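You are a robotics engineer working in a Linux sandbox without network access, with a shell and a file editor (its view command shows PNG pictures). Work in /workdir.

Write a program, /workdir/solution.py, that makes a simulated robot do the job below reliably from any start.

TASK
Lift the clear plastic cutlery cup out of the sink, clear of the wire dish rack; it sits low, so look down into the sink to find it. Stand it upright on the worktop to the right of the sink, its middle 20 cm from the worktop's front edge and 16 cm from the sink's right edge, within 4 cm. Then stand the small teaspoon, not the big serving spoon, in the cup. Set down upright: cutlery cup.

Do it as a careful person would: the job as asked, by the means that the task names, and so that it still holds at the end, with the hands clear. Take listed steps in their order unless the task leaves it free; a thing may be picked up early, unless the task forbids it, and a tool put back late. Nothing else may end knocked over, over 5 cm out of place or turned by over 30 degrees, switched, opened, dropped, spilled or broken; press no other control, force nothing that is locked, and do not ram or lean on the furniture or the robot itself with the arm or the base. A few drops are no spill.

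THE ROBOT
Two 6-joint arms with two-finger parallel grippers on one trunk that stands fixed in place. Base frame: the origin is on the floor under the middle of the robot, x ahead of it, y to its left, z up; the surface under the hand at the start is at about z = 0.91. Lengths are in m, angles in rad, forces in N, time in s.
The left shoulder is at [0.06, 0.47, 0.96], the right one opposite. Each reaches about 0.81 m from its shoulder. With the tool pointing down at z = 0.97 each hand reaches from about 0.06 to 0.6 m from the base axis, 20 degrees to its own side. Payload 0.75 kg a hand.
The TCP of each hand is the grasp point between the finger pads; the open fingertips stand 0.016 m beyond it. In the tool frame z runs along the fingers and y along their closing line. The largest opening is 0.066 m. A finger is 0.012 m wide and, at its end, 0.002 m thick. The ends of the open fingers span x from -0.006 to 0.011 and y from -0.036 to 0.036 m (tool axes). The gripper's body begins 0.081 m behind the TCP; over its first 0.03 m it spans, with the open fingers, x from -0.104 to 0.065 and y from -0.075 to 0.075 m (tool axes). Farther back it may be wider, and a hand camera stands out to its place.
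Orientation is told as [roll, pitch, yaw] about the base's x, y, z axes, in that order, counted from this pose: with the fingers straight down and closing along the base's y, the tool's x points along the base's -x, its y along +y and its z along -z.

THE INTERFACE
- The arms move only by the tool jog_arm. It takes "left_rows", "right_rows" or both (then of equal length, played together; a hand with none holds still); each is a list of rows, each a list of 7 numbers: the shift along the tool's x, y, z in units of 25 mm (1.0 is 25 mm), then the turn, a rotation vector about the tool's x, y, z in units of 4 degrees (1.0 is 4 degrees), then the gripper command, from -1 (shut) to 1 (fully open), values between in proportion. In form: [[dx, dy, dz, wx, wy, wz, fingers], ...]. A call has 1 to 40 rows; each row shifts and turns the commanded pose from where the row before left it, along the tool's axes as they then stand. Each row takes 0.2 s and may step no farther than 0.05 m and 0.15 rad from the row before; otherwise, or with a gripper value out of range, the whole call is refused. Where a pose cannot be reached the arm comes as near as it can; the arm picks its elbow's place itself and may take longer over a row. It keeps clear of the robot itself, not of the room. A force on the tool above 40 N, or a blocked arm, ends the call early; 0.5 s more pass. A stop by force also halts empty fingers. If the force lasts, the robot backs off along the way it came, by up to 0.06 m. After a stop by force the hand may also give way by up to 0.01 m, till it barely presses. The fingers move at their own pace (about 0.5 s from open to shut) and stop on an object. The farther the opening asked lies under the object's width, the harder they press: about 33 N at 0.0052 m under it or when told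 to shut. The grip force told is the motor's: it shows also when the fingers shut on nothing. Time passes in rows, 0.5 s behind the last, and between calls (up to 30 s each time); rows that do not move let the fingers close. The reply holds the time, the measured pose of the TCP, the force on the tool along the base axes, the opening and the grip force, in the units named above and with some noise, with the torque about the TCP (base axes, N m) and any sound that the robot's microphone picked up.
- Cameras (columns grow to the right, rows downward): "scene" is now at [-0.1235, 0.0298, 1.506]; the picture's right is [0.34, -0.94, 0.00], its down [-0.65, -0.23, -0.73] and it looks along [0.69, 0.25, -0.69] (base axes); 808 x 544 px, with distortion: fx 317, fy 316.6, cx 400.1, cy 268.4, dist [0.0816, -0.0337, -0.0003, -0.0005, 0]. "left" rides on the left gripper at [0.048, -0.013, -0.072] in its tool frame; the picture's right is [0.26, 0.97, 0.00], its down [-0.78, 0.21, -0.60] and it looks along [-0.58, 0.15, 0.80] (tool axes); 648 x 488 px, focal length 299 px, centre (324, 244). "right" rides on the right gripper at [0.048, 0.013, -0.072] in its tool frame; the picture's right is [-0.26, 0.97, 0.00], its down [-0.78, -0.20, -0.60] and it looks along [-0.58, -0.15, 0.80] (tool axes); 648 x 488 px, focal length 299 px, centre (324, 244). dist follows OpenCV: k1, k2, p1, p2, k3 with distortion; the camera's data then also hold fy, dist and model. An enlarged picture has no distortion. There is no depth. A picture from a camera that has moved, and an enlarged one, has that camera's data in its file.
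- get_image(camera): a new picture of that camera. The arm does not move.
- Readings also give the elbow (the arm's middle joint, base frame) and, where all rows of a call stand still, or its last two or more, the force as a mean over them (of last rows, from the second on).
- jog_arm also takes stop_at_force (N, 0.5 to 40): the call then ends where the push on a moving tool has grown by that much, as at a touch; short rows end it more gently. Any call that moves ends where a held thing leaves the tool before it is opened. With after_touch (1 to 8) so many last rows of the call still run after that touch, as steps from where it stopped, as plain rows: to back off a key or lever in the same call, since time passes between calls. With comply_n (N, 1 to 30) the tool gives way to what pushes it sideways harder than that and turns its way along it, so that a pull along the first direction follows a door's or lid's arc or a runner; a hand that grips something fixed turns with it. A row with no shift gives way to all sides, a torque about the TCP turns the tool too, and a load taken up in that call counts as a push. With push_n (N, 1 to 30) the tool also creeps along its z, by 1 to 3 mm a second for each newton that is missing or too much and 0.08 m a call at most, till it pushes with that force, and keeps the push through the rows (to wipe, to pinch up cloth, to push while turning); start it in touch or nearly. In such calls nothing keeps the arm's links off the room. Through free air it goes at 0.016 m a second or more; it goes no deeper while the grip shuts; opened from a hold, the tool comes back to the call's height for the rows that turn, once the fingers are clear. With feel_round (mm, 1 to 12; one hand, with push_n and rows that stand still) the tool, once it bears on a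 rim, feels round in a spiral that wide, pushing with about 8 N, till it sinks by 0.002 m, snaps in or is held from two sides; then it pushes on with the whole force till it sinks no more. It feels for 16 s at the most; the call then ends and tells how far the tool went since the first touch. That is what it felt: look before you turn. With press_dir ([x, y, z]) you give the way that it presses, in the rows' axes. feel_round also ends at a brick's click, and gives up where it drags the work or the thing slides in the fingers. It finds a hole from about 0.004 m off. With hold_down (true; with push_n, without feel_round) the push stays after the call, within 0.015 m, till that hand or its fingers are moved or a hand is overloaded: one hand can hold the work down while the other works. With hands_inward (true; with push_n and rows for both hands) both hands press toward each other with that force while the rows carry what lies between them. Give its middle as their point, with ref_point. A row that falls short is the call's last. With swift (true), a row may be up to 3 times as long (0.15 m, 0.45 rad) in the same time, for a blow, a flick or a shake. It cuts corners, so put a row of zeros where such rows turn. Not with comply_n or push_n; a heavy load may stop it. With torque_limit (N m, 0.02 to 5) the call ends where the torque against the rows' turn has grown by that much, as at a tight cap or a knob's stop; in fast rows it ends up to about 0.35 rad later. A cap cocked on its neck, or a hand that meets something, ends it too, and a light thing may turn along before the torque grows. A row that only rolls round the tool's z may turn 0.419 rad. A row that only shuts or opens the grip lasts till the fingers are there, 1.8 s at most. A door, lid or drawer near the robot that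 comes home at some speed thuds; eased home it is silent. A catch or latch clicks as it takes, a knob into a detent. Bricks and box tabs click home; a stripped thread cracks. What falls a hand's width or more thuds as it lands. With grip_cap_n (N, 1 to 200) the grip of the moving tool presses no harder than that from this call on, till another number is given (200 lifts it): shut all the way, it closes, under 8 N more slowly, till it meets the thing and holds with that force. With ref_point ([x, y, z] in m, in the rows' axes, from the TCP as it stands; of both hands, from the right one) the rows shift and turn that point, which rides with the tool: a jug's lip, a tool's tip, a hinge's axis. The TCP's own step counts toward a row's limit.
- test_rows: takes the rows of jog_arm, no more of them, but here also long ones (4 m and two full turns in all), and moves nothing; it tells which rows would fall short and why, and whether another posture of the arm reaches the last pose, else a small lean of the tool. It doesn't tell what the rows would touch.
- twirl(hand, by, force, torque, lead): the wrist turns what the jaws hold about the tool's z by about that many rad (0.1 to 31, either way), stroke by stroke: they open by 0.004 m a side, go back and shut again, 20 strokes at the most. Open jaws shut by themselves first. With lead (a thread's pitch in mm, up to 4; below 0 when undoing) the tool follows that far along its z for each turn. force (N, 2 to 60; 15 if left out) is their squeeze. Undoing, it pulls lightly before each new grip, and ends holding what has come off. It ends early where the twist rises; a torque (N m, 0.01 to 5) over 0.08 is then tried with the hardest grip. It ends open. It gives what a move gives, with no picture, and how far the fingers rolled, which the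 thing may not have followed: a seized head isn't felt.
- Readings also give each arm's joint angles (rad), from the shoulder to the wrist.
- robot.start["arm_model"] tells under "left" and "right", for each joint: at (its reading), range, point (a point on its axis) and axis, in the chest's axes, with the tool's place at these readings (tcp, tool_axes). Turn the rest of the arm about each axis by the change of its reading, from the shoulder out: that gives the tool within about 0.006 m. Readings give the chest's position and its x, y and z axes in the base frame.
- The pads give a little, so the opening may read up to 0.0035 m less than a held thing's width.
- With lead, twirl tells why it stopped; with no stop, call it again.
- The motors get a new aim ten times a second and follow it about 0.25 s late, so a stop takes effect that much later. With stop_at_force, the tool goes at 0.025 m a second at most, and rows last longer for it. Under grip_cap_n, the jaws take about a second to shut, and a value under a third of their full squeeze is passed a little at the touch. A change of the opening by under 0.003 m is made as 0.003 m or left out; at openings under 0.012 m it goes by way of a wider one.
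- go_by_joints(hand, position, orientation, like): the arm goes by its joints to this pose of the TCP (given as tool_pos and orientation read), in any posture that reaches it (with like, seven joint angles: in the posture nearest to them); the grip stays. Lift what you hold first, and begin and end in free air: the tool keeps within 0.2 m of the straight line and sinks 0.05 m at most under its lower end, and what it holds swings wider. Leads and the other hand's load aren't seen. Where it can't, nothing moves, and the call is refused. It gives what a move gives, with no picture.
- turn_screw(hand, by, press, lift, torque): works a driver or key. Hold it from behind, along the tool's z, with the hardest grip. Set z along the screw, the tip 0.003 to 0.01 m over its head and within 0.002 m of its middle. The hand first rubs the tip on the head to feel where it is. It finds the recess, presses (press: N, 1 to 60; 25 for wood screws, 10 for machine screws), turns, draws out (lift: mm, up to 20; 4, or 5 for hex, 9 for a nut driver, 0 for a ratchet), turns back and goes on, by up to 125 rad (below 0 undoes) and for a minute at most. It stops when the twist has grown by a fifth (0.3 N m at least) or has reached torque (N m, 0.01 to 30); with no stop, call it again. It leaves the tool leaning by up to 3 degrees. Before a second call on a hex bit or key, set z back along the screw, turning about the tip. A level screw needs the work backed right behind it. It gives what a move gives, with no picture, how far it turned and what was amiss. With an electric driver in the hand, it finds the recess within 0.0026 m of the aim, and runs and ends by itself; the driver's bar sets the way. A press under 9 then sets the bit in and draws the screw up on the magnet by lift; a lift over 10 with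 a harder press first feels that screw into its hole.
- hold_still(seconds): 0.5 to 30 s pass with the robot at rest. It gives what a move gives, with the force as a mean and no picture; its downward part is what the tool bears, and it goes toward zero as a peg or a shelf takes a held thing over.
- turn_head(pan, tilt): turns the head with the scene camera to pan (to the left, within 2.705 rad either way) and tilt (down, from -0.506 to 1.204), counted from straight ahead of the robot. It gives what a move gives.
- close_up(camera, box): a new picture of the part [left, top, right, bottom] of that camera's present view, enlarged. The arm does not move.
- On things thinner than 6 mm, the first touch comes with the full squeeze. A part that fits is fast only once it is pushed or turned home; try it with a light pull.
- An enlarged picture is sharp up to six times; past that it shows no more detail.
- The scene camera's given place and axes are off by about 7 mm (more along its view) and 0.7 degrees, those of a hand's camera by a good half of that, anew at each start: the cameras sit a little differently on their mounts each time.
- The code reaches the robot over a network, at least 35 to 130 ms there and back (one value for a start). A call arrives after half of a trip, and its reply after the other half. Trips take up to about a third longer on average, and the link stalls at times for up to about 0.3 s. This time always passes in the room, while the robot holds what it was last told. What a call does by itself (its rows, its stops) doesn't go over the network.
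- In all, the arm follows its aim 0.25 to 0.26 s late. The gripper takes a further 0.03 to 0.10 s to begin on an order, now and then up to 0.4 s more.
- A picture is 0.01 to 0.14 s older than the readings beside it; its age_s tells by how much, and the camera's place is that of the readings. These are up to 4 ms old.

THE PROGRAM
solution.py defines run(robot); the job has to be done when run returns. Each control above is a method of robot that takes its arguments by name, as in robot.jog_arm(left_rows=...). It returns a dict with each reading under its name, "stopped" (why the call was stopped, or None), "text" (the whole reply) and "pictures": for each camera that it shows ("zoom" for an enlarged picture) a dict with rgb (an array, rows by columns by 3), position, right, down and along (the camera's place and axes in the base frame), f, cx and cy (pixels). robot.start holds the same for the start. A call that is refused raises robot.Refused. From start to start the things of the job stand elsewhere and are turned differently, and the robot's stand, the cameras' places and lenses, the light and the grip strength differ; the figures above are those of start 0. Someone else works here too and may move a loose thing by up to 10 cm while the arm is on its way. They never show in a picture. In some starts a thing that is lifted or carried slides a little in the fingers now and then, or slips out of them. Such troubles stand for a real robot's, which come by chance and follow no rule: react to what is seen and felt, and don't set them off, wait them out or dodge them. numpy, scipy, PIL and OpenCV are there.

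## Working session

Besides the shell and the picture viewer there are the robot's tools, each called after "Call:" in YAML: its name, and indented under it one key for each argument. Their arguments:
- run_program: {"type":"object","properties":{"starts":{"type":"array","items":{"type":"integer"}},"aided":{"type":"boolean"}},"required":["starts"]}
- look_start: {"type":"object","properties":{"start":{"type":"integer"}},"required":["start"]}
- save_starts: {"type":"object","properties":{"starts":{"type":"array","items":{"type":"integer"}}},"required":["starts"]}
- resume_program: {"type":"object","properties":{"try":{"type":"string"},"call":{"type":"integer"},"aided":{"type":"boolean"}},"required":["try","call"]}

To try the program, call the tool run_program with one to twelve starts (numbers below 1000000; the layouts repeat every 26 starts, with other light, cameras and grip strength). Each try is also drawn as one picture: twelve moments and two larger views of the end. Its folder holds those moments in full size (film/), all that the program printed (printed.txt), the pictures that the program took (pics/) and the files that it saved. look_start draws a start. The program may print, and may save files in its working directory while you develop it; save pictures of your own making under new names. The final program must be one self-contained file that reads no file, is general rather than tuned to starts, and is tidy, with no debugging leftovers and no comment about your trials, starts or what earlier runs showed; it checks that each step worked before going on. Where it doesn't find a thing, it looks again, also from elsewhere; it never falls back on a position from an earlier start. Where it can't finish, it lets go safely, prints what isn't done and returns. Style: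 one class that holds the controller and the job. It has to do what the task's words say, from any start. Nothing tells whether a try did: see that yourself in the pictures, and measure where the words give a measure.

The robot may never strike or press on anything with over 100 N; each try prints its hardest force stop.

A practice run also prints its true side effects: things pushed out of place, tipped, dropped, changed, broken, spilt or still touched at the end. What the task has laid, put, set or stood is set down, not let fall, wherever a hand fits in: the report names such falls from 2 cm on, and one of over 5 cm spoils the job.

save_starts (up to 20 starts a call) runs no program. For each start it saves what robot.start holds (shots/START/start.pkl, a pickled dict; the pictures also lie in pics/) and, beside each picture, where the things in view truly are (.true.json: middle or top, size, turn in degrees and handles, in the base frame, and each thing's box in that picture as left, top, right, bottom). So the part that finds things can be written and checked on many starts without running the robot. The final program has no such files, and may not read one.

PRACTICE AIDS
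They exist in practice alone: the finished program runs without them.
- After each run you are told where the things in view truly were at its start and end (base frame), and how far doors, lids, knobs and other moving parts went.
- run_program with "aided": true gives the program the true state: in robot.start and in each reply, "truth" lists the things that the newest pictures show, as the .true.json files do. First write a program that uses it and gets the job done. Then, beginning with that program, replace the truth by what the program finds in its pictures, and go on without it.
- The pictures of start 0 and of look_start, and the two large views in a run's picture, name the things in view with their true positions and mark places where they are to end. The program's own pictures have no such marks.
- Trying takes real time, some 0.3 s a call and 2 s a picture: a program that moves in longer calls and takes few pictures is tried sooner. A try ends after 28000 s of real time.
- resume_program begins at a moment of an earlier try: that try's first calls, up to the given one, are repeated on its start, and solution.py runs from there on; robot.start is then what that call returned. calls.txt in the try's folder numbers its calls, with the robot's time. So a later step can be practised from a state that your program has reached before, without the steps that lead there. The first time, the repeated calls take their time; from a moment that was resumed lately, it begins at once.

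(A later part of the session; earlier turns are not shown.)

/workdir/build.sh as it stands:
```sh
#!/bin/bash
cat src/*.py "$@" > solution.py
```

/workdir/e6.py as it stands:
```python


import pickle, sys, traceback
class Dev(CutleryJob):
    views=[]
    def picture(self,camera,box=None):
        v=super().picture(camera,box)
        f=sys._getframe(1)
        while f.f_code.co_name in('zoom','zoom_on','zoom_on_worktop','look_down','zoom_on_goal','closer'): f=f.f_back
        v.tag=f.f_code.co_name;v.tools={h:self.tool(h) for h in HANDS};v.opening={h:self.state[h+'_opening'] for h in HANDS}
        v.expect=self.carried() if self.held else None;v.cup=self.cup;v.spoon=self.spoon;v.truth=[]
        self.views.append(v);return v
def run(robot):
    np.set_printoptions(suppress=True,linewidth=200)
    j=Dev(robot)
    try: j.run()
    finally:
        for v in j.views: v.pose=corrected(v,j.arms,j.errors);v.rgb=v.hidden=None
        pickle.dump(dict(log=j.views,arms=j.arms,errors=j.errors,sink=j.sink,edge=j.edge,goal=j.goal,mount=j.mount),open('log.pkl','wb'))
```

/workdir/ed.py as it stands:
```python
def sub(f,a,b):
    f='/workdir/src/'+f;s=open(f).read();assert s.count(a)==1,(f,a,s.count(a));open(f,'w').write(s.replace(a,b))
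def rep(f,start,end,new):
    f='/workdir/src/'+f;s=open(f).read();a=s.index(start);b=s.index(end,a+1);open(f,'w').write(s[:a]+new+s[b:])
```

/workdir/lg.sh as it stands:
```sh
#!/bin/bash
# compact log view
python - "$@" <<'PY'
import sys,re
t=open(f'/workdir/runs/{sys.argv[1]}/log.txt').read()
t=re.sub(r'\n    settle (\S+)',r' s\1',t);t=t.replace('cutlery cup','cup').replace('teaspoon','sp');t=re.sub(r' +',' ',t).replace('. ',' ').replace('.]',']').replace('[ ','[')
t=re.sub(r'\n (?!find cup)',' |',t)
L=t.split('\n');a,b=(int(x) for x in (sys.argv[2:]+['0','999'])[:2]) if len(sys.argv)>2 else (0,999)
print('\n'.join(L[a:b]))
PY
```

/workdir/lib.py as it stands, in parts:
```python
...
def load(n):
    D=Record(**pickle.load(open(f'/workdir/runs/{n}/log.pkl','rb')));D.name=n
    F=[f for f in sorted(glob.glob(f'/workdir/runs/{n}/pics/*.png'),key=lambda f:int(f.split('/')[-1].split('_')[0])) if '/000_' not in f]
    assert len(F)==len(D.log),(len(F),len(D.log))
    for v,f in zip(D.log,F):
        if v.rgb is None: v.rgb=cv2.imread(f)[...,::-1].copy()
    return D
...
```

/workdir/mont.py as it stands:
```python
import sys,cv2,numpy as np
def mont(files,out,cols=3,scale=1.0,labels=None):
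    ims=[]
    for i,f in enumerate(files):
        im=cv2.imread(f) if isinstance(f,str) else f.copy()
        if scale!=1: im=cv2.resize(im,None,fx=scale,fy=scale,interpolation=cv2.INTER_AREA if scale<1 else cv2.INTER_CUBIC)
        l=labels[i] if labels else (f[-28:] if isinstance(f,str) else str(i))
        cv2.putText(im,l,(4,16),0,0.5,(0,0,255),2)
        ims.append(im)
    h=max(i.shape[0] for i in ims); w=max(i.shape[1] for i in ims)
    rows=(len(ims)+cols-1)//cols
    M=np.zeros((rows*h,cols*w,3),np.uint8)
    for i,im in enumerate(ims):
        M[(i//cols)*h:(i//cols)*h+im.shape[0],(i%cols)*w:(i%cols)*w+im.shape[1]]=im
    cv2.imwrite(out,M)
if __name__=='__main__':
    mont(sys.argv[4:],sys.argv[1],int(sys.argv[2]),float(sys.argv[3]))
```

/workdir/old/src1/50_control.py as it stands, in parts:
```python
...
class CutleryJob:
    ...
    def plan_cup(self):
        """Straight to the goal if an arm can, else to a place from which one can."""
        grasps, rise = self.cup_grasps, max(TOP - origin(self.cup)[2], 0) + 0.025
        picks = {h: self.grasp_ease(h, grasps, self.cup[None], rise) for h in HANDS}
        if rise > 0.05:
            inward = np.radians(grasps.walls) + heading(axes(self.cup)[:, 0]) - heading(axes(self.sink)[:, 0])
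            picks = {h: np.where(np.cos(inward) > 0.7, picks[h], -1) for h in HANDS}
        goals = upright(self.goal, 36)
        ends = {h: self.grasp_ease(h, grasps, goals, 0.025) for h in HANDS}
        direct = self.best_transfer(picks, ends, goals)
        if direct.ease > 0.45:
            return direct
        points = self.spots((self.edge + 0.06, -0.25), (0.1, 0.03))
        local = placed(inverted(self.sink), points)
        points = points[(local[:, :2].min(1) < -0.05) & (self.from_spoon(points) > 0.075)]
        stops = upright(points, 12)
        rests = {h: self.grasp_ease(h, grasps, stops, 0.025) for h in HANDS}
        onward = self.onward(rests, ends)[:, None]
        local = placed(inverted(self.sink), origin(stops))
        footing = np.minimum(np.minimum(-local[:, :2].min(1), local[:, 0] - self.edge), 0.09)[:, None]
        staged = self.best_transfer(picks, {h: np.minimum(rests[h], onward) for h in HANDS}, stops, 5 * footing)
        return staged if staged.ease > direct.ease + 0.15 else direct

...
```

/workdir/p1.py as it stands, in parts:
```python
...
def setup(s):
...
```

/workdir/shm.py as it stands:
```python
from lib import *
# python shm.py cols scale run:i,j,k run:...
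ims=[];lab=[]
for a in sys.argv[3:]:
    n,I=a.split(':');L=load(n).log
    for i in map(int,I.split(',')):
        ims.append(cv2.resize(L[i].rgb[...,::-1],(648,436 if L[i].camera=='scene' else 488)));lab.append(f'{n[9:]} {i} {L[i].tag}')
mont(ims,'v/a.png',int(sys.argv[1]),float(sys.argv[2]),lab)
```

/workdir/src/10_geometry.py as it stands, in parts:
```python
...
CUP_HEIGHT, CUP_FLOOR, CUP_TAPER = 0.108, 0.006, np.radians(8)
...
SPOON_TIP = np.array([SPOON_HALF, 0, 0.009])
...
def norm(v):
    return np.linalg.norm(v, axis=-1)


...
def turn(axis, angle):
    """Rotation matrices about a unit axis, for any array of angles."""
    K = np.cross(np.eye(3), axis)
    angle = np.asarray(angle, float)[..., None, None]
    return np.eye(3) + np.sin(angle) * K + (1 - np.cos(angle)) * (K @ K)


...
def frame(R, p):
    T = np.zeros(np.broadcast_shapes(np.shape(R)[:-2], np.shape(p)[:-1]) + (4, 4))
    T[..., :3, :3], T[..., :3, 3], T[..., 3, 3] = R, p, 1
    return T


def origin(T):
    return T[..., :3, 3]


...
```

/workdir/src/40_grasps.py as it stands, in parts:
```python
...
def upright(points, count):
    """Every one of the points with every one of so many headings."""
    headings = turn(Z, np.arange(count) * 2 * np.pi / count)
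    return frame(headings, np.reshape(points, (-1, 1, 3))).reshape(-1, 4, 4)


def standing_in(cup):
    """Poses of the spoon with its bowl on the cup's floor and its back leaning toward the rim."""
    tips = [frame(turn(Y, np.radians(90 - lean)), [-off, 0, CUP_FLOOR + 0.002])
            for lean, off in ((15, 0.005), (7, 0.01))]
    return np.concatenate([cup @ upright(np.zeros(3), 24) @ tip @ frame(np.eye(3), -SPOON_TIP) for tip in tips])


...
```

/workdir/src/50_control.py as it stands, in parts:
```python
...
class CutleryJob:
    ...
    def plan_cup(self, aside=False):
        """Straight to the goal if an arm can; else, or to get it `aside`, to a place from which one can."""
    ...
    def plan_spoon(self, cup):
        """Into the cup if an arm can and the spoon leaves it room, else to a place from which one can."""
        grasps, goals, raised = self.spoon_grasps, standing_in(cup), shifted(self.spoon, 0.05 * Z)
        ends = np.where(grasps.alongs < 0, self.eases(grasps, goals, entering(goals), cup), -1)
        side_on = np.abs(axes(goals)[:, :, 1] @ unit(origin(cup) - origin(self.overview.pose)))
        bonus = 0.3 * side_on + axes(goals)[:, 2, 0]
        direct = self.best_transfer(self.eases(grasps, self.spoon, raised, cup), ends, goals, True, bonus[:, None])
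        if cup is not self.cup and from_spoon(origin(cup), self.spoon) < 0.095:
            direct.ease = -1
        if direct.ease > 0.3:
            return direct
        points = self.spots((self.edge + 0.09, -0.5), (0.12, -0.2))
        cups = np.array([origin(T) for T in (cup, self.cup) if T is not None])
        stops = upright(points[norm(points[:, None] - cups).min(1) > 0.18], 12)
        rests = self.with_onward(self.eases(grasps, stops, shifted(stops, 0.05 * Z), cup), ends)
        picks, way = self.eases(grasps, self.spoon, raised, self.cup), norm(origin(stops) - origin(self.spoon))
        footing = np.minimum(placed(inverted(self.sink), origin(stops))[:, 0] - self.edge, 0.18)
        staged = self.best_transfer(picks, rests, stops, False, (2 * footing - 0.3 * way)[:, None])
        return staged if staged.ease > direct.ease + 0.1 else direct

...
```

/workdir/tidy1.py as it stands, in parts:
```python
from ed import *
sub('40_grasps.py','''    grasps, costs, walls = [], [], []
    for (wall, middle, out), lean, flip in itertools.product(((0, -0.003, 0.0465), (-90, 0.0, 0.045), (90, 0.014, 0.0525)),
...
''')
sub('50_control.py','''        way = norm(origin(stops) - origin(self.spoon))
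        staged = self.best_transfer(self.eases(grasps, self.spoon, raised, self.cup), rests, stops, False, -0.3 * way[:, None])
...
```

```bash
cd /workdir && cat > p5.py <<'EOF'
from p1 import *
import p1
def mk(opts):
    def f(cup):
        tips=[frame(turn(Y,np.radians(90-l)),[o,0,CUP_FLOOR+.002]) for l,o in opts]
        return np.concatenate([cup@upright(np.zeros(3),24)@t@frame(np.eye(3),-SPOON_TIP) for t in tips])
    return f
for opts in (((15,-.005),(7,-.01)),((21,.012),(14,.012),(7,.01)),((24,.013),(16,.013),(8,.013))):
  p1.standing_in=mk(opts);print(opts)
  for s in range(26):
    j,st=setup(s);o=''
    p=j.plan_spoon(frame(np.eye(3),j.goal))
    if not p.final: o='*%.2f'%p.ease;j.spoon=p.target
    for k in range(3):
        p=j.plan_cup();j.cup=p.target
        if norm(origin(j.cup)-j.goal)<1e-3: break
    p=j.plan_spoon(j.cup)
    print('%d%s %s%.2f L%.0f g%d%s'%(s,o,p.hand[0],p.ease,np.degrees(np.arccos(-p.target[2,0])),p.grasp,'' if p.final else '!'),end='|')
  print()
EOF
python p5.py
```

```text
((15, -0.005), (7, -0.01))
0*0.75 r0.75 L15 g10|1*0.50 r0.75 L15 g10|2*0.71 r0.75 L15 g10|3*0.75 l0.75 L15 g10|4*0.75 r0.75 L15 g10|5 l0.74 L15 g10|6*0.75 r0.75 L15 g10|7*0.50 r0.50 L7 g8|8 r0.75 L15 g10|9*0.75 l0.75 L15 g10|10*0.66 l0.75 L15 g10|11 r0.74 L15 g10|12*0.75 r0.75 L15 g10|13*0.75 r0.75 L15 g10|14 r0.45 L7 g8|15*0.67 r0.70 L15 g10|16 r0.74 L15 g10|17 r0.50 L7 g8|18*0.50 r0.50 L7 g8|19 r0.53 L15 g10|20 r0.50 L7 g8|21 r0.74 L15 g10|22 r0.50 L7 g8|23*0.50 r0.50 L7 g8|24*0.75 r0.75 L15 g10|25 r0.51 L15 g10|
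((21, 0.012), (14, 0.012), (7, 0.01))
0*0.75 r0.75 L21 g10|1*0.50 r0.75 L21 g10|2*0.71 r0.75 L21 g8|3 l0.40 L21 g21|4*0.75 r0.75 L21 g10|5 l0.75 L21 g10|6*0.75 r0.75 L21 g10|7*0.64 r0.60 L14 g9|8 r0.75 L21 g10|9*0.65 r0.64 L7 g10|10*0.72 l0.72 L21 g11|11 r0.75 L14 g11|12*0.75 r0.75 L21 g10|13*0.75 r0.75 L21 g10|14 r0.50 L7 g8|15*0.67 r0.70 L14 g10|16 r0.74 L21 g10|17 r0.60 L14 g9|18*0.64 r0.60 L14 g9|19 r0.68 L21 g8|20 r0.60 L14 g9|21 r0.75 L14 g10|22 r0.53 L14 g8|23*0.61 r0.60 L14 g9|24*0.75 r0.75 L21 g10|25 r0.65 L14 g8|
((24, 0.013), (16, 0.013), (8, 0.013))
0*0.75 r0.75 L24 g10|1*0.50 r0.75 L24 g10|2*0.71 r0.77 L24 g8|3 l0.40 L24 g21|4*0.75 r0.75 L24 g10|5 l0.73 L24 g10|6*0.75 r0.75 L24 g11|7*0.64 r0.57 L16 g8|8 r0.75 L24 g10|9*0.75 l0.74 L16 g10|10*0.72 l0.72 L16 g11|11 r0.75 L16 g11|12*0.75 r0.75 L24 g10|13*0.75 r0.75 L24 g10|14 r0.51 L8 g8|15*0.67 r0.70 L16 g10|16 r0.74 L24 g11|17 r0.57 L16 g8|18*0.64 r0.57 L16 g8|19 r0.66 L24 g8|20 r0.57 L16 g8|21 r0.75 L16 g10|22 r0.59 L8 g11|23*0.61 r0.57 L16 g8|24*0.75 r0.75 L24 g10|25 r0.64 L16 g8|
```

```bash
cd /workdir && cat runs/01[0-4]*/log.txt | grep "^SPOON" | awk '$4=="True"{print $5}' | sort -n | uniq -c | tr '\n' ';'; python - <<'EOF'
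from ed import *
sub('40_grasps.py','''    """Poses of the spoon with its bowl on the cup's floor and its back leaning toward the rim."""
    tips = [frame(turn(Y, np.radians(90 - lean)), [-off, 0, CUP_FLOOR + 0.002])
            for lean, off in ((15, 0.005), (7, 0.01))]
''','''    """Poses of the spoon with its bowl on the cup's floor and its back leaning across toward the far rim."""
    tips = frame(turn(Y, np.radians(90 - np.array([22, 15, 8]))), [0.012, 0, CUP_FLOOR + 0.002])
''')
sub('50_control.py','np.where(grasps.alongs < 0, ','np.where(grasps.alongs < -0.03, ')
s=open('/workdir/p5.py').read()
s=s.replace("for opts in (((15,-.005),(7,-.01)),((21,.012),(14,.012),(7,.01)),((24,.013),(16,.013),(8,.013))):\n  p1.standing_in=mk(opts);print(opts)","if 1:")
open('/workdir/p5.py','w').write(s)
EOF
echo; python p5.py; python p3.py | awk '{sub(/ tilt.*/,"");sub(/.*IN /,$1" ");gsub(/ +/," ");printf "%s | ",$0}' | sed 's/sink [0-9]* min [0-9]* //g'
```

```text
     11 8;      1 9;     33 10;      4 11;
0*0.75 r0.75 L22 g10|1*0.50 r0.75 L22 g10|2*0.71 r0.78 L22 g8|3 r0.37 L8 g9|4*0.75 r0.75 L22 g10|5 l0.75 L22 g10|6*0.75 r0.75 L22 g11|7*0.65 r0.57 L15 g8|8 r0.75 L22 g10|9*0.63 r0.61 L8 g10|10*0.72 l0.72 L15 g11|11 r0.75 L15 g11|12*0.75 r0.75 L22 g10|13*0.75 r0.75 L22 g10|14 r0.53 L8 g8|15*0.67 r0.70 L15 g10|16 r0.74 L22 g11|17 r0.57 L15 g8|18*0.65 r0.57 L15 g8|19 r0.66 L22 g8|20 r0.57 L15 g8|21 r0.75 L15 g10|22 r0.59 L8 g11|23*0.61 r0.57 L15 g8|24*0.75 r0.75 L22 g10|25 r0.64 L15 g8|
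0 r n27 J edge 18 min 18 z [ 5 10 15 18 22 21] | 1 r n33 J edge 18 min 18 z [ 5 10 15 18 21 21] | 2 r n27 J edge 21 min 18 z [ 5 11 15 18 22 21] | 3 r n33 J edge 7 min 4 z [ 5 11 16 19 21 21] | 4 r n27 J edge 18 min 18 z [ 5 10 15 18 22 21] | 5 l n33 J edge 8 min 8 z [ 5 13 19 21 24 21] | 6 r n28 J edge 18 min 18 z [ 5 10 15 17 21 21] | 7 r n24 J edge 18 min 15 z [ 5 9 14 18 23 22] | 8 r n35 J edge 9 min 9 z [ 5 11 16 19 21] | 9 r n30 J edge 18 min 16 z [ 5 12 17 21 23] | 10 l n32 J edge 9 min 9 z [ 5 13 18 20 23 21] | 11 r n27 J edge 17 min 17 z [ 5 10 14 18 22 21] | 12 r n27 J edge 21 min 19 z [ 5 11 15 19 22 21] | 13 r n27 J edge 18 min 18 z [ 5 10 15 18 22 21] | 14 r n34 J edge 5 min 5 z [ 5 9 14 17 21 21] | 15 r n34 J edge 21 min 20 z [ 5 10 15 18 21 21] | 16 r n35 J edge 10 min 10 z [ 5 11 16 19 21] | 17 r n36 J edge 15 min 15 z [ 5 11 16 19 21 21] | 18 r n24 J edge 18 min 16 z [ 5 9 14 17 23 22] | 19 r n22 J edge 11 min 11 z [ 5 8 13 18 23 21] | 20 r n36 J edge 12 min 12 z [ 5 14 21 24 25 21] | 21 r n31 J edge 12 min 12 z [ 5 11 16 19 21 21] | 22 r n30 J edge 19 min 16 z [ 5 12 17 21 23] | 23 r n34 J edge 18 min 18 z [ 5 10 16 19 22 21] | 24 r n27 J edge 18 min 18 z [ 5 10 15 18 22 21] | 25 r n22 J edge 8 min 7 z [ 5 8 12 17 22 21] | 
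```

```bash
cd /workdir && python - <<'EOF'
from ed import *
sub('50_control.py','''        if direct.ease > 0.3:
''','''        if direct.ease > 0.45:
''')
EOF
python p5.py | tr '|' '\n' | sed -n '4p;10p;15p' | tr '\n' '|'; ./build.sh e6.py
```

```text
3*0.75 l0.75 L22 g11|9*0.63 r0.61 L8 g10|14 r0.53 L8 g8|
```

Call:
run_program:
  starts: [286,289,292,295,297,300,308,305]

```text
start 286: the program ran to its end; ended at 302 s after 189 calls; force stops 0; side effects: none; picture: runs/018_start286/film.png
truly, at the start (base frame, m): cutlery cup middle [0.468, 0.162, 0.709], turned -95.0 degrees; teaspoon middle [0.361, -0.143, 0.917], turned -171.0 degrees; dishwasher power button middle [0.292, -0.205, 0.771], slid to -0.0 (shut 0.0, open 0.002); dishwasher program dial middle [0.283, -0.265, 0.777], turned to 0.0 degrees (shut 0.0, open 240.0); green mug middle [0.601, -0.246, 0.955], turned -120.0 degrees
truly, at the end (base frame, m): cutlery cup middle [0.451, -0.093, 0.964], turned -60.0 degrees; right worktop top [0.58, -0.63, 0.91], turned -90.0 degrees; teaspoon middle [0.454, -0.054, 0.974], turned -106.0 degrees; dishwasher start button middle [0.292, -0.545, 0.771], slid to -0.0 (shut 0.0, open 0.002); side plate middle [0.65, -0.65, 0.92], turned -90.0 degrees; cream bowl middle [0.64, -0.41, 0.932], turned -90.0 degrees
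truly, parts that move: dishwasher power button slides from 0 (shut) to 2 (open) mm: -0 at the start, -0 to -0 on the way, -0 at the end; dishwasher program dial turns from 0 (shut) to 240 (open) degrees: 0 at the start, 0 to 0 on the way, 0 at the end; dishwasher start button slides from 0 (shut) to 2 (open) mm: -0 at the start, -0 to -0 on the way, -0 at the end; disposer button slides from 0 (shut) to 5 (open) mm: -0 at the start, -0 to -0 on the way, -0 at the end; tap lever turns from 0 (shut) to 30 (open) degrees: -0 at the start, -0 to -0 on the way, -0 at the end; right sink cupboard door turns from 0 (shut) to 108 (open) degrees: 0 at the start, 0 to 0 on the way, 0 at the end
Setback: the cutlery cup is no longer where it was
Done: the cutlery cup stands in its place with the teaspoon in it.

start 289: the program ran to its end; ended at 186 s after 120 calls; force stops 0; side effects: none; picture: runs/018_start289/film.png
truly, at the start (base frame, m): cutlery cup middle [0.468, 0.362, 0.709], turned -95.0 degrees; right worktop top [0.58, -0.43, 0.91], turned -90.0 degrees; teaspoon middle [0.316, 0.057, 0.917], turned 109.0 degrees; dishwasher start button middle [0.292, -0.345, 0.771], slid to -0.0 (shut 0.0, open 0.002); serving spoon middle [0.37, -0.758, 0.916], turned -90.0 degrees; side plate middle [0.65, -0.45, 0.92], turned -90.0 degrees
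truly, at the end (base frame, m): cutlery cup middle [0.444, 0.101, 0.964], turned -91.0 degrees; right worktop top [0.58, -0.43, 0.91], turned -90.0 degrees; teaspoon middle [0.459, 0.122, 0.969], turned -134.0 degrees; cutlery cup top [0.446, 0.109, 0.914], turned -86.0 degrees; serving spoon middle [0.37, -0.758, 0.916], turned -90.0 degrees; dishwasher start button middle [0.292, -0.345, 0.771], slid to -0.0 (shut 0.0, open 0.002)
truly, parts that move: dishwasher start button slides from 0 (shut) to 2 (open) mm: -0 at the start, -0 to -0 on the way, -0 at the end; dishwasher program dial turns from 0 (shut) to 240 (open) degrees: 0 at the start, 0 to 0 on the way, 0 at the end; dishwasher power button slides from 0 (shut) to 2 (open) mm: -0 at the start, -0 to -0 on the way, -0 at the end; disposer button slides from 0 (shut) to 5 (open) mm: -0 at the start, -0 to -0 on the way, -0 at the end; tap lever turns from 0 (shut) to 30 (open) degrees: -0 at the start, -0 to -0 on the way, -0 at the end; temperature collar turns from 0 (shut) to 90 (open) degrees: -0 at the start, -0 to -0 on the way, -0 at the end; tap spout turns from 0 (shut) to 60 (open) degrees: 0 at the start, 0 to 0 on the way, 0 at the end; right sink cupboard door turns from 0 (shut) to 108 (open) degrees: 0 at the start, 0 to 0 on the way, 0 at the end
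Setback: the teaspoon is no longer where it was
Done: the cutlery cup stands in its place with the teaspoon in it.

start 292: the program ran to its end; ended at 778 s after 472 calls; force stops 0; side effects: teaspoon was dropped, not set down; picture: runs/018_start292/film.png
truly, at the start (base frame, m): cutlery cup middle [0.468, 0.062, 0.709], turned -95.0 degrees; right worktop top [0.58, -0.73, 0.91], turned -90.0 degrees; teaspoon middle [0.447, -0.249, 0.917], turned 154.0 degrees; dishwasher power button middle [0.292, -0.305, 0.771], slid to -0.0 (shut 0.0, open 0.002); green mug middle [0.601, -0.346, 0.955], turned -120.0 degrees; dishwasher program dial middle [0.283, -0.365, 0.777], turned to 0.0 degrees (shut 0.0, open 240.0)
truly, at the end (base frame, m): cutlery cup middle [0.456, -0.184, 0.964], turned 49.0 degrees; right worktop top [0.58, -0.73, 0.91], turned -90.0 degrees; teaspoon middle [0.562, -0.288, 0.918], turned -158.0 degrees; cutlery cup top [0.449, -0.188, 0.914], turned 53.0 degrees; dishwasher start button middle [0.292, -0.645, 0.771], slid to -0.0 (shut 0.0, open 0.002); cream bowl middle [0.64, -0.51, 0.932], turned -90.0 degrees; dishwasher program dial middle [0.283, -0.365, 0.777], turned to 0.0 degrees (shut 0.0, open 240.0); green mug middle [0.601, -0.346, 0.955], turned -120.0 degrees
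truly, parts that move: dishwasher power button slides from 0 (shut) to 2 (open) mm: -0 at the start, -0 to -0 on the way, -0 at the end; dishwasher program dial turns from 0 (shut) to 240 (open) degrees: 0 at the start, 0 to 0 on the way, 0 at the end; dishwasher start button slides from 0 (shut) to 2 (open) mm: -0 at the start, -0 to -0 on the way, -0 at the end; disposer button slides from 0 (shut) to 5 (open) mm: -0 at the start, -0 to -0 on the way, -0 at the end; right sink cupboard door turns from 0 (shut) to 108 (open) degrees: 0 at the start, 0 to 0 on the way, 0 at the end; tap lever turns from 0 (shut) to 30 (open) degrees: -0 at the start, -0 to -0 on the way, -0 at the end
Setback: the teaspoon did not get to its place
Setback: the teaspoon did not get to its place
Setback: the teaspoon did not come up
Setback: the teaspoon is not to be seen
Setback: the teaspoon is not to be seen
Setback: no way to the teaspoon
Setback: the teaspoon is not to be seen
Setback: the teaspoon is not to be seen
Not done: standing the teaspoon in the cup.

start 295: the program ran to its end; ended at 303 s after 197 calls; force stops 0; side effects: none; picture: runs/018_start295/film.png
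truly, at the start (base frame, m): cutlery cup middle [0.518, 0.312, 0.709], turned -95.0 degrees; right worktop top [0.63, -0.48, 0.91], turned -90.0 degrees; teaspoon middle [0.468, -0.115, 0.917], turned -68.0 degrees; dishwasher start button middle [0.342, -0.395, 0.771], slid to -0.0 (shut 0.0, open 0.002)
truly, at the end (base frame, m): cutlery cup middle [0.51, 0.058, 0.964], turned -11.0 degrees; right worktop top [0.63, -0.48, 0.91], turned -90.0 degrees; teaspoon middle [0.501, 0.038, 0.977], turned 99.0 degrees; serving spoon middle [0.42, -0.808, 0.916], turned -90.0 degrees; dishwasher start button middle [0.342, -0.395, 0.771], slid to -0.0 (shut 0.0, open 0.002)
truly, parts that move: dishwasher start button slides from 0 (shut) to 2 (open) mm: -0 at the start, -0 to -0 on the way, -0 at the end; dishwasher program dial turns from 0 (shut) to 240 (open) degrees: 0 at the start, 0 to 0 on the way, 0 at the end; dishwasher power button slides from 0 (shut) to 2 (open) mm: -0 at the start, -0 to -0 on the way, -0 at the end; disposer button slides from 0 (shut) to 5 (open) mm: -0 at the start, -0 to -0 on the way, -0 at the end; tap lever turns from 0 (shut) to 30 (open) degrees: -0 at the start, -0 to -0 on the way, -0 at the end; temperature collar turns from 0 (shut) to 90 (open) degrees: -0 at the start, -0 to -0 on the way, -0 at the end; right sink cupboard door turns from 0 (shut) to 108 (open) degrees: 0 at the start, 0 to 0 on the way, 0 at the end
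Setback: the teaspoon did not get to its place
Setback: the teaspoon did not come up
Done: the cutlery cup stands in its place with the teaspoon in it.

start 297: the program ran to its end; ended at 297 s after 188 calls; force stops 0; side effects: none; picture: runs/018_start297/film.png
truly, at the start (base frame, m): cutlery cup middle [0.468, 0.262, 0.709], turned -95.0 degrees; teaspoon middle [0.417, -0.237, 0.917], turned -6.0 degrees; cutlery cup top [0.471, 0.269, 0.66], turned -90.0 degrees; dishwasher power button middle [0.292, -0.105, 0.771], slid to -0.0 (shut 0.0, open 0.002); dishwasher program dial middle [0.283, -0.165, 0.777], turned to 0.0 degrees (shut 0.0, open 240.0); green mug middle [0.601, -0.146, 0.955], turned -120.0 degrees
truly, at the end (base frame, m): cutlery cup middle [0.462, 0.005, 0.964], turned -20.0 degrees; right worktop top [0.58, -0.53, 0.91], turned -90.0 degrees; teaspoon middle [0.46, 0.032, 0.978], turned -108.0 degrees; cutlery cup top [0.456, 0.01, 0.914], turned -16.0 degrees; dishwasher start button middle [0.292, -0.445, 0.771], slid to -0.0 (shut 0.0, open 0.002); serving spoon middle [0.37, -0.858, 0.916], turned -90.0 degrees; side plate middle [0.65, -0.55, 0.92], turned -90.0 degrees
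truly, parts that move: dishwasher power button slides from 0 (shut) to 2 (open) mm: -0 at the start, -0 to -0 on the way, -0 at the end; dishwasher program dial turns from 0 (shut) to 240 (open) degrees: 0 at the start, 0 to 0 on the way, 0 at the end; dishwasher start button slides from 0 (shut) to 2 (open) mm: -0 at the start, -0 to -0 on the way, -0 at the end; disposer button slides from 0 (shut) to 5 (open) mm: -0 at the start, -0 to -0 on the way, -0 at the end; tap lever turns from 0 (shut) to 30 (open) degrees: -0 at the start, -0 to -0 on the way, -0 at the end; temperature collar turns from 0 (shut) to 90 (open) degrees: -0 at the start, -0 to -0 on the way, -0 at the end; right sink cupboard door turns from 0 (shut) to 108 (open) degrees: 0 at the start, 0 to 0 on the way, 0 at the end
Setback: the cutlery cup did not get to its place
Done: the cutlery cup stands in its place with the teaspoon in it.

start 300: the program ran to its end; ended at 240 s after 159 calls; force stops 0; side effects: none; picture: runs/018_start300/film.png
truly, at the start (base frame, m): cutlery cup middle [0.468, 0.362, 0.709], turned -95.0 degrees; right worktop top [0.58, -0.43, 0.91], turned -90.0 degrees; teaspoon middle [0.3, -0.143, 0.917], turned 63.0 degrees; cutlery cup top [0.471, 0.369, 0.66], turned -90.0 degrees; dishwasher start button middle [0.292, -0.345, 0.771], slid to -0.0 (shut 0.0, open 0.002); serving spoon middle [0.37, -0.758, 0.916], turned -90.0 degrees; side plate middle [0.65, -0.45, 0.92], turned -90.0 degrees
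truly, at the end (base frame, m): cutlery cup middle [0.451, 0.104, 0.964], turned -81.0 degrees; right worktop top [0.58, -0.43, 0.91], turned -90.0 degrees; teaspoon middle [0.45, 0.097, 0.975], turned 80.0 degrees; cutlery cup top [0.452, 0.112, 0.914], turned -76.0 degrees; serving spoon middle [0.37, -0.758, 0.916], turned -90.0 degrees; dishwasher start button middle [0.292, -0.345, 0.771], slid to -0.0 (shut 0.0, open 0.002); side plate middle [0.65, -0.45, 0.92], turned -90.0 degrees
truly, parts that move: dishwasher start button slides from 0 (shut) to 2 (open) mm: -0 at the start, -0 to -0 on the way, -0 at the end; dishwasher program dial turns from 0 (shut) to 240 (open) degrees: 0 at the start, 0 to 0 on the way, 0 at the end; dishwasher power button slides from 0 (shut) to 2 (open) mm: -0 at the start, -0 to -0 on the way, -0 at the end; disposer button slides from 0 (shut) to 5 (open) mm: -0 at the start, -0 to -0 on the way, -0 at the end; tap lever turns from 0 (shut) to 30 (open) degrees: -0 at the start, -0 to -0 on the way, -0 at the end; temperature collar turns from 0 (shut) to 90 (open) degrees: -0 at the start, -0 to -0 on the way, -0 at the end; tap spout turns from 0 (shut) to 60 (open) degrees: 0 at the start, 0 to 0 on the way, 0 at the end; right sink cupboard door turns from 0 (shut) to 108 (open) degrees: 0 at the start, 0 to 0 on the way, 0 at the end
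Setback: the teaspoon is no longer where it was
Done: the cutlery cup stands in its place with the teaspoon in it.

start 308: the program ran to its end; ended at 258 s after 182 calls; force stops 0; side effects: none; picture: runs/018_start308/film.png
truly, at the start (base frame, m): cutlery cup middle [0.568, 0.262, 0.709], turned -95.0 degrees; right worktop top [0.68, -0.53, 0.91], turned -90.0 degrees; teaspoon middle [0.537, -0.138, 0.917], turned -15.0 degrees; dishwasher power button middle [0.392, -0.105, 0.771], slid to -0.0 (shut 0.0, open 0.002); dishwasher program dial middle [0.383, -0.165, 0.777], turned to 0.0 degrees (shut 0.0, open 240.0)
truly, at the end (base frame, m): cutlery cup middle [0.543, 0.008, 0.964], turned -110.0 degrees; right worktop top [0.68, -0.53, 0.91], turned -90.0 degrees; teaspoon middle [0.538, 0.035, 0.97], turned -63.0 degrees; cutlery cup top [0.547, 0.015, 0.914], turned -105.0 degrees; dishwasher start button middle [0.392, -0.445, 0.771], slid to -0.0 (shut 0.0, open 0.002); serving spoon middle [0.47, -0.858, 0.916], turned -90.0 degrees
truly, parts that move: dishwasher power button slides from 0 (shut) to 2 (open) mm: -0 at the start, -0 to -0 on the way, -0 at the end; dishwasher program dial turns from 0 (shut) to 240 (open) degrees: 0 at the start, 0 to 0 on the way, 0 at the end; dishwasher start button slides from 0 (shut) to 2 (open) mm: -0 at the start, -0 to -0 on the way, -0 at the end; disposer button slides from 0 (shut) to 5 (open) mm: -0 at the start, -0 to -0 on the way, -0 at the end; tap lever turns from 0 (shut) to 30 (open) degrees: -0 at the start, -0 to -0 on the way, -0 at the end; right sink cupboard door turns from 0 (shut) to 108 (open) degrees: 0 at the start, 0 to 0 on the way, 0 at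 the end
Done: the cutlery cup stands in its place with the teaspoon in it.

start 305: the program ran to its end; ended at 280 s after 186 calls; force stops 0; side effects: none; picture: runs/018_start305/film.png
truly, at the start (base frame, m): cutlery cup middle [0.468, 0.262, 0.709], turned -95.0 degrees; teaspoon middle [0.357, -0.316, 0.917], turned 175.0 degrees; cutlery cup top [0.471, 0.269, 0.66], turned -90.0 degrees; dishwasher power button middle [0.292, -0.105, 0.771], slid to -0.0 (shut 0.0, open 0.002); dishwasher program dial middle [0.283, -0.165, 0.777], turned to 0.0 degrees (shut 0.0, open 240.0); green mug middle [0.601, -0.146, 0.955], turned -120.0 degrees
truly, at the end (base frame, m): cutlery cup middle [0.446, 0.007, 0.964], turned -100.0 degrees; right worktop top [0.58, -0.53, 0.91], turned -90.0 degrees; teaspoon middle [0.472, 0.03, 0.97], turned -151.0 degrees; dishwasher start button middle [0.292, -0.445, 0.771], slid to -0.0 (shut 0.0, open 0.002); serving spoon middle [0.37, -0.858, 0.916], turned -90.0 degrees; side plate middle [0.65, -0.55, 0.92], turned -90.0 degrees
truly, parts that move: dishwasher power button slides from 0 (shut) to 2 (open) mm: -0 at the start, -0 to -0 on the way, -0 at the end; dishwasher program dial turns from 0 (shut) to 240 (open) degrees: 0 at the start, 0 to 0 on the way, 0 at the end; dishwasher start button slides from 0 (shut) to 2 (open) mm: -0 at the start, -0 to -0 on the way, -0 at the end; disposer button slides from 0 (shut) to 5 (open) mm: -0 at the start, -0 to -0 on the way, -0 at the end; tap lever turns from 0 (shut) to 30 (open) degrees: -0 at the start, -0 to -0 on the way, -0 at the end; temperature collar turns from 0 (shut) to 90 (open) degrees: -0 at the start, -0 to -0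 on the way, -0 at the end; right sink cupboard door turns from 0 (shut) to 108 (open) degrees: 0 at the start, 0 to 0 on the way, 0 at the end
Setback: the teaspoon did not come up
Done: the cutlery cup stands in its place with the teaspoon in it.
```

```bash
cd /workdir; ./lg.sh 018_start292 | cut -c1-520 | head -24; for s in 295 305; do ./lg.sh 018_start$s | grep -A3 "^SPOON.*True" | cut -c1-330; done
```

```text
matches 36 of 9
edges -0.137 [-0.118 -0.119 -0.118 -0.118 -0.108 -0.119 -0.118]
goal [0.4531 -0.1843 0.91 ] t 50
 find cup scene 0.23 [0.51 -0.424 0.91 ] -89 |find sp scene 1.43 0.08 [0.45 -0.249 0.91 ] 154
SPOON right 0.75 False 59 [[0.0, 0.0, -1.0], [0.001, 0.0, 0.016]] [0.464 -0.374 0.91 ] t 50 |hover 1.23 0.90 [1 1 -0 -2 1 1] s-0.6 s0.5 s0.3 s1.8 s3.3 s4.5 |table [-2.7 2 0.5] |shut 0.0050 |carry 1.00 0
STOPPED stopped in row 13 (right hand): the held thing left the tool; the commanded pose is now the measured one
SETBACK the sp did not get to its place
 find cup scene 0.27 [0.506 -0.609 0.91 ] -78 |find sp scene 1.27 0.03 [0.467 -0.383 0.912] 96 |sink 0.70 0.71 [0.472 0.074 0.658]
CUP left 0.49 False 14 [0.313 -0.005 0.91 ] t 104 |hover 0.75 0.82 [1 1 -1 1 0 0] |shut 0.0012 |held cup 0.51 1.10 [1 3 1 0 0 0] |carry 1.00 0 |held cup 0.57 1.21 [-1 -1 -5 -1 1 0] |carry 1.00 0 s1.2 s0.0 s2.7 s2.0 s3.7 s3.6 s4.9 |down [2.9 2.1 2.3]
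 find cup scene 0.58 [0.314 -0.003 0.91 ] -31 |find sp scene 1.27 0.03 [0.468 -0.383 0.912] 96
CUP right 0.98 True 35 [0.453 -0.184 0.91 ] t 150 |hover 0.54 0.75 [6 1 -1 -1 -1 -0] |shut 0.0014 |held cup 0.41 1.12 [0 1 2 -0 1 -0] |carry 0.97 0 |held cup 0.48 0.57 [-3 4 -8 1 1 -0] |carry 0.81 0 s0.3 s-1.1 s-1.2 s-0.5 s1.0 s2.1 s0.3 s-0.3 s1.2 s1.5 s2.9 |down [2 0 -2.1]
 find cup scene 0.46 [0.451 -0.183 0.911] 179 |find sp scene 1.26 0.04 [0.467 -0.383 0.912] 96
SPOON right 0.75 True 11 [[0.5, 0.0, -0.866], [-0.05, 0.0, 0.015]] [0.457 -0.161 0.98 ] t 201 |hover 1.24 0.70 [-4 -1 -1 -5 0 1] s-0.8 s-1.5 s-1.9 s-0.2 s1.3 s2.3 |table [-1.8 -1.5 2.6] |shut 0.0079 |carry 1.00 5
STOPPED stopped in row 25 (right hand): the held thing left the tool; the commanded pose is now the measured one
SETBACK the sp did not get to its place
 find cup scene 0.48 [0.446 -0.176 0.911] 168 |stands 0.49 |find sp scene 1.10 0.35 [0.539 -0.289 0.911] -172
SPOON right 0.37 False 63 [[0.0, 0.242, -0.97], [0.001, -0.002, 0.019]] [0.464 -0.374 0.91 ] t 242 |hover 0.97 1.00 [-13 -4 1 18 2 9] s-1.0 s-1.8 s-1.0 s-0.1 s1.4 s3.0 |table [-1.5 -3.6 1.6] |shut 0.0048
STOPPED stopped in row 3 (right hand): the held thing left the tool; the commanded pose is now the measured one
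SETBACK the sp did not come up
 find cup scene 0.48 [0.445 -0.176 0.911] 168 |stands 0.51 |find sp scene 0.63 0.56 [0.587 -0.557 0.909] 123 |find sp right 0.84 0.44 [0.58 -0.505 0.911] -99 |find sp right 0.74 0.41 [0.57 -0.509 0.91 ] -86 |find sp left 0.68 0.02 [0.636 -0.302 0.91 ] 128
SETBACK the sp is not to be seen
 find cup scene 0.47 [0.446 -0.176 0.911] 168 |stands 0.51 |find sp scene 0.71 0.58 [0.581 -0.504 0.912] 86 |find sp right 0.80 0.37 [0.58 -0.493 0.91 ] 80 |find sp right 0.72 0.43 [0.57 -0.509 0.91 ] -86 |find sp left 0.75 0.02 [0.635 -0.302 0.91 ] 127
CUP right 1.00 False 38 [0.344 -0.425 0.91 ] t 348 |hover 0.57 0.90 [-4 1 -1 1 -1 0] |shut 0.0014 |held cup 0.39 0.57 [1 -1 3 0 0 -0] |carry 1.00 0 |held cup 0.46 1.27 [-5 6 -12 4 1 0] |carry 1.00 0 s-0.6 s-0.9 s-0.3 s-0.8 s0.0 s0.3 s1.8 s3.3 |down [1.4 -0.5 1.1]
 find cup scene 0.52 [0.34 -0.421 0.913] 0 |find sp scene 1.02 0.47 [0.556 -0.291 0.912] -163 |find sp right 0.80 0.32 [0.577 -0.512 0.91 ] 98 |find sp right 0.72 0.48 [0.574 -0.523 0.91 ] -83 |find sp left 0.69 0.33 [0.584 -0.624 0.911] 69
SPOON left 0.75 True 10 [[0.5, 0.0, -0.866], [-0.044, 0.0, 0.018]] [0.505 0.051 0.98 ] t 251 |hover 0.89 1.00 [7 1 0 3 -1 -3] s-0.3 s1.0 s0.0 s0.8 s2.5 s3.8 |table [1.6 1.1 1.2] |shut 0.0069 |carry 1.00 2 |cup below 0.52 0.91 [2 -5 -1 0 -1 -0] |held spoon 1.23 0.84 [-2 0 -1 4 -2 -0] |carry 0.93 2 |in [1.8 0.2 1.1] 0.0069
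 find cup scene 0.45 [0.496 0.074 0.911] 81 |stands 1.04

SPOON right 0.66 True 8 [[0.259, 0.0, -0.966], [-0.04, 0.0, 0.018]] [0.467 0.026 0.98 ] t 168 |hover 1.26 1.00 [-2 0 0 -2 -1 0] s-0.1 s-0.5 s-0.1 s-0.7 s0.2 s1.5 s2.9 s5.1 |table [0.4 -0.9 0.3] |shut 0.0073
STOPPED stopped in row 5 (right hand): the held thing left the tool; the commanded pose is now the measured one
SETBACK the sp did not come up
 find cup scene 0.57 [0.449 0.013 0.912] -10 |stands 0.04 |find sp scene 1.36 0.07 [0.36 -0.322 0.91 ] 174
SPOON right 0.52 True 10 [[0.5, 0.0, -0.866], [-0.044, 0.0, 0.018]] [0.458 0.033 0.98 ] t 217 |hover 1.30 1.00 [-4 1 0 -13 -1 -1] s-0.4 s-0.1 s0.1 s-0.4 s0.6 s2.0 s3.5 s4.8 |table [1 0.3 0.2] |shut 0.0071 |carry 0.72 17 |cup below 0.53 0.92 [1 0 1 -0 1 -0] |held spoon 1.04 0.82 [1 -0 -3 -3 4 0] |carry 0.89 41 |in [1.7 -0.4 2.4] 
 find cup scene 0.50 [0.449 0.013 0.911] -10 |stands 0.89
```

```bash
cd /workdir && python - <<'EOF'
from lib import *
D=load('018_start292')
print(' '.join('%d%s:%s'%(i,v.camera[0],v.tag[:9]) for i,v in enumerate(D.log) if 26<i<62))
EOF
```

```text
27r:hover 28r:check_hel 29s:check_hel 30r:check_hel 31s:check_hel 32s:next_step 33s:find_cup 34s:find_spoo 35s:spoon_ste 36r:hover 37s:next_step 38s:find_cup 39s:spoon_sta 40s:find_spoo 41r:hover 42s:next_step 43s:find_cup 44s:spoon_sta 45s:find_spoo 46r:look_over 47r:look_over 48l:look_over 49s:next_step 50s:find_cup 51s:spoon_sta 52s:find_spoo 53r:look_over 54r:look_over 55l:look_over 56r:hover 57r:check_hel 58s:check_hel 59r:check_hel 60s:check_hel 61s:next_step
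```

```bash
cd /workdir && python shm.py 3 0.75 018_start292:37,40,41,42,46,55
```

```text
(no output)
```

View /workdir/v/a.png

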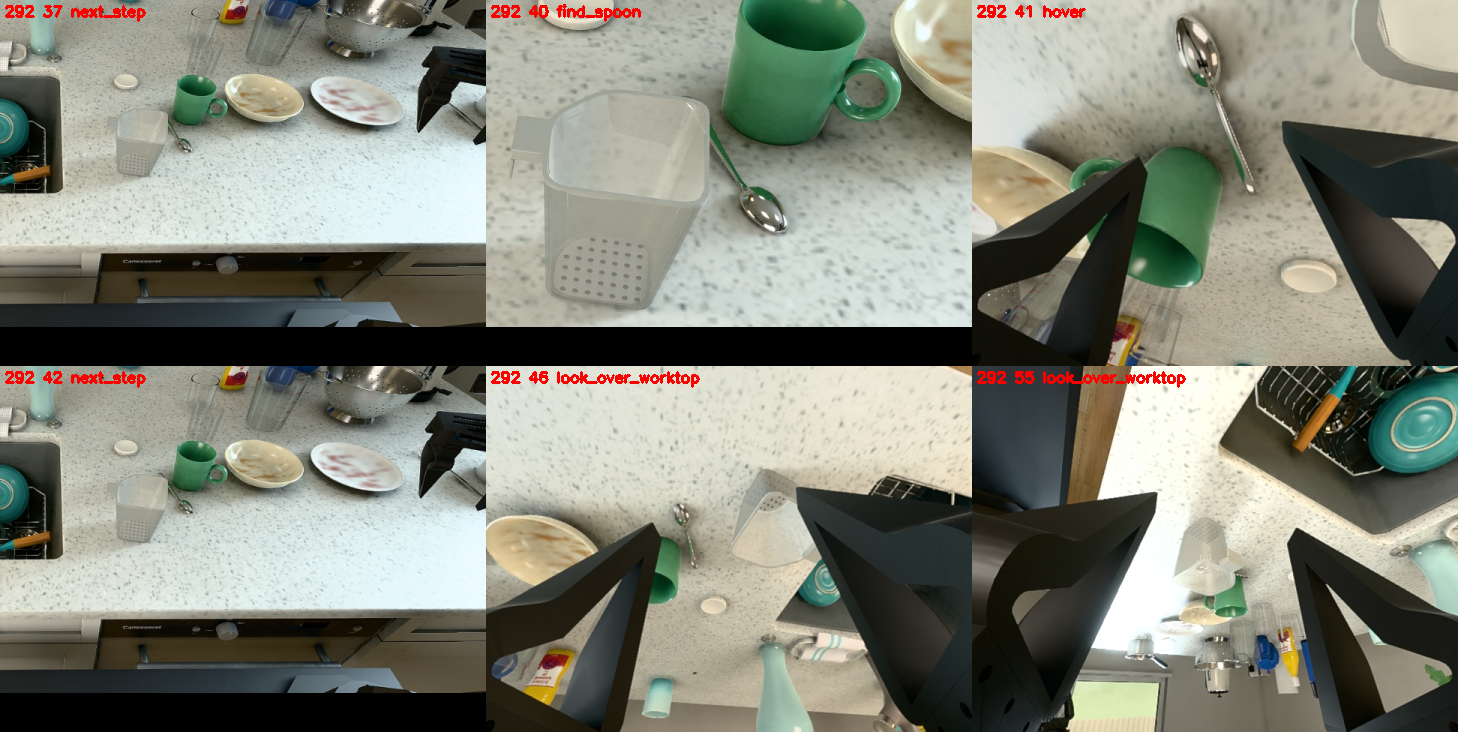

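```bash
cd /workdir
cat runs/01[0-8]*/log.txt | grep "held spoon" | sed 's/.*spoon //;s/\.\([] ]\)/\1/g;s/[][]//g' | awk '$1>0.7{printf "(%d,%d,r%d,p%d) ",$3,$5,$6,$7}'; echo; cat runs/01[0-8]*/log.txt | grep -c "spoon hidden"; cat runs/01[0-8]*/log.txt | grep "^  in " | awk '{printf "%s ",$NF}'; echo; cat runs/018*/log.txt | grep "stands" | tr '\n' ' '
```

```text
(17,3,r-38,p-3) (5,2,r-34,p-2) (3,-2,r-58,p17) (14,2,r-25,p-1) (-3,0,r-48,p-1) (-4,-1,r32,p6) (3,-3,r0,p2) (2,-3,r-5,p1) (-1,-5,r1,p3) (3,0,r8,p1) (2,0,r-2,p-1) (3,1,r3,p-2) (1,1,r6,p-2) (6,-1,r-5,p0) (6,0,r0,p0) (-2,-14,r4,p15) (3,-1,r1,p-1) (4,-2,r2,p-2) (-2,-18,r-1,p20) (-2,0,r0,p-1) (3,0,r1,p-1) (0,-1,r7,p0) (9,-1,r0,p-1) (-1,0,r9,p-1) (3,-2,r9,p-1) (2,0,r-8,p-1) (3,1,r7,p-2) (0,0,r-5,p-1) (3,-2,r1,p-1) (4,0,r2,p-2) (4,1,r-1,p-1) (2,-2,r1,p0) (1,-2,r4,p0) (-3,0,r1,p2) (-2,-1,r4,p-2) (2,0,r7,p-1) (2,0,r2,p-1) (1,-3,r-3,p4) (10,2,r7,p-1) 
0
0.0074 0.0072 0.0064 0.0074 0.0077 0.0069 0.0014 0.0077 0.007 0.0068 0.0074 0.0074 0.0072 0.001 0.0078 0.0073 0.0076 0.0071 0.0074 0.0074 0.0073 0.0069 0.0079 0.0071 0.0075 0.0068 0.007 0.007 0.0076 0.0074 0.0073 0.0071 0.0073 0.0069 0.0069 0.0076 0.0076 0.0008 0.008 
  stands 1.00   stands 1.08   stands 0.49   stands 0.51   stands 0.51   stands 0.57   stands 0.57   stands 0.61   stands 0.60   stands 0.61   stands 1.04   stands 1.04   stands 0.08   stands 0.06   stands 0.71   stands 0.04   stands 0.89   stands 0.63 
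```

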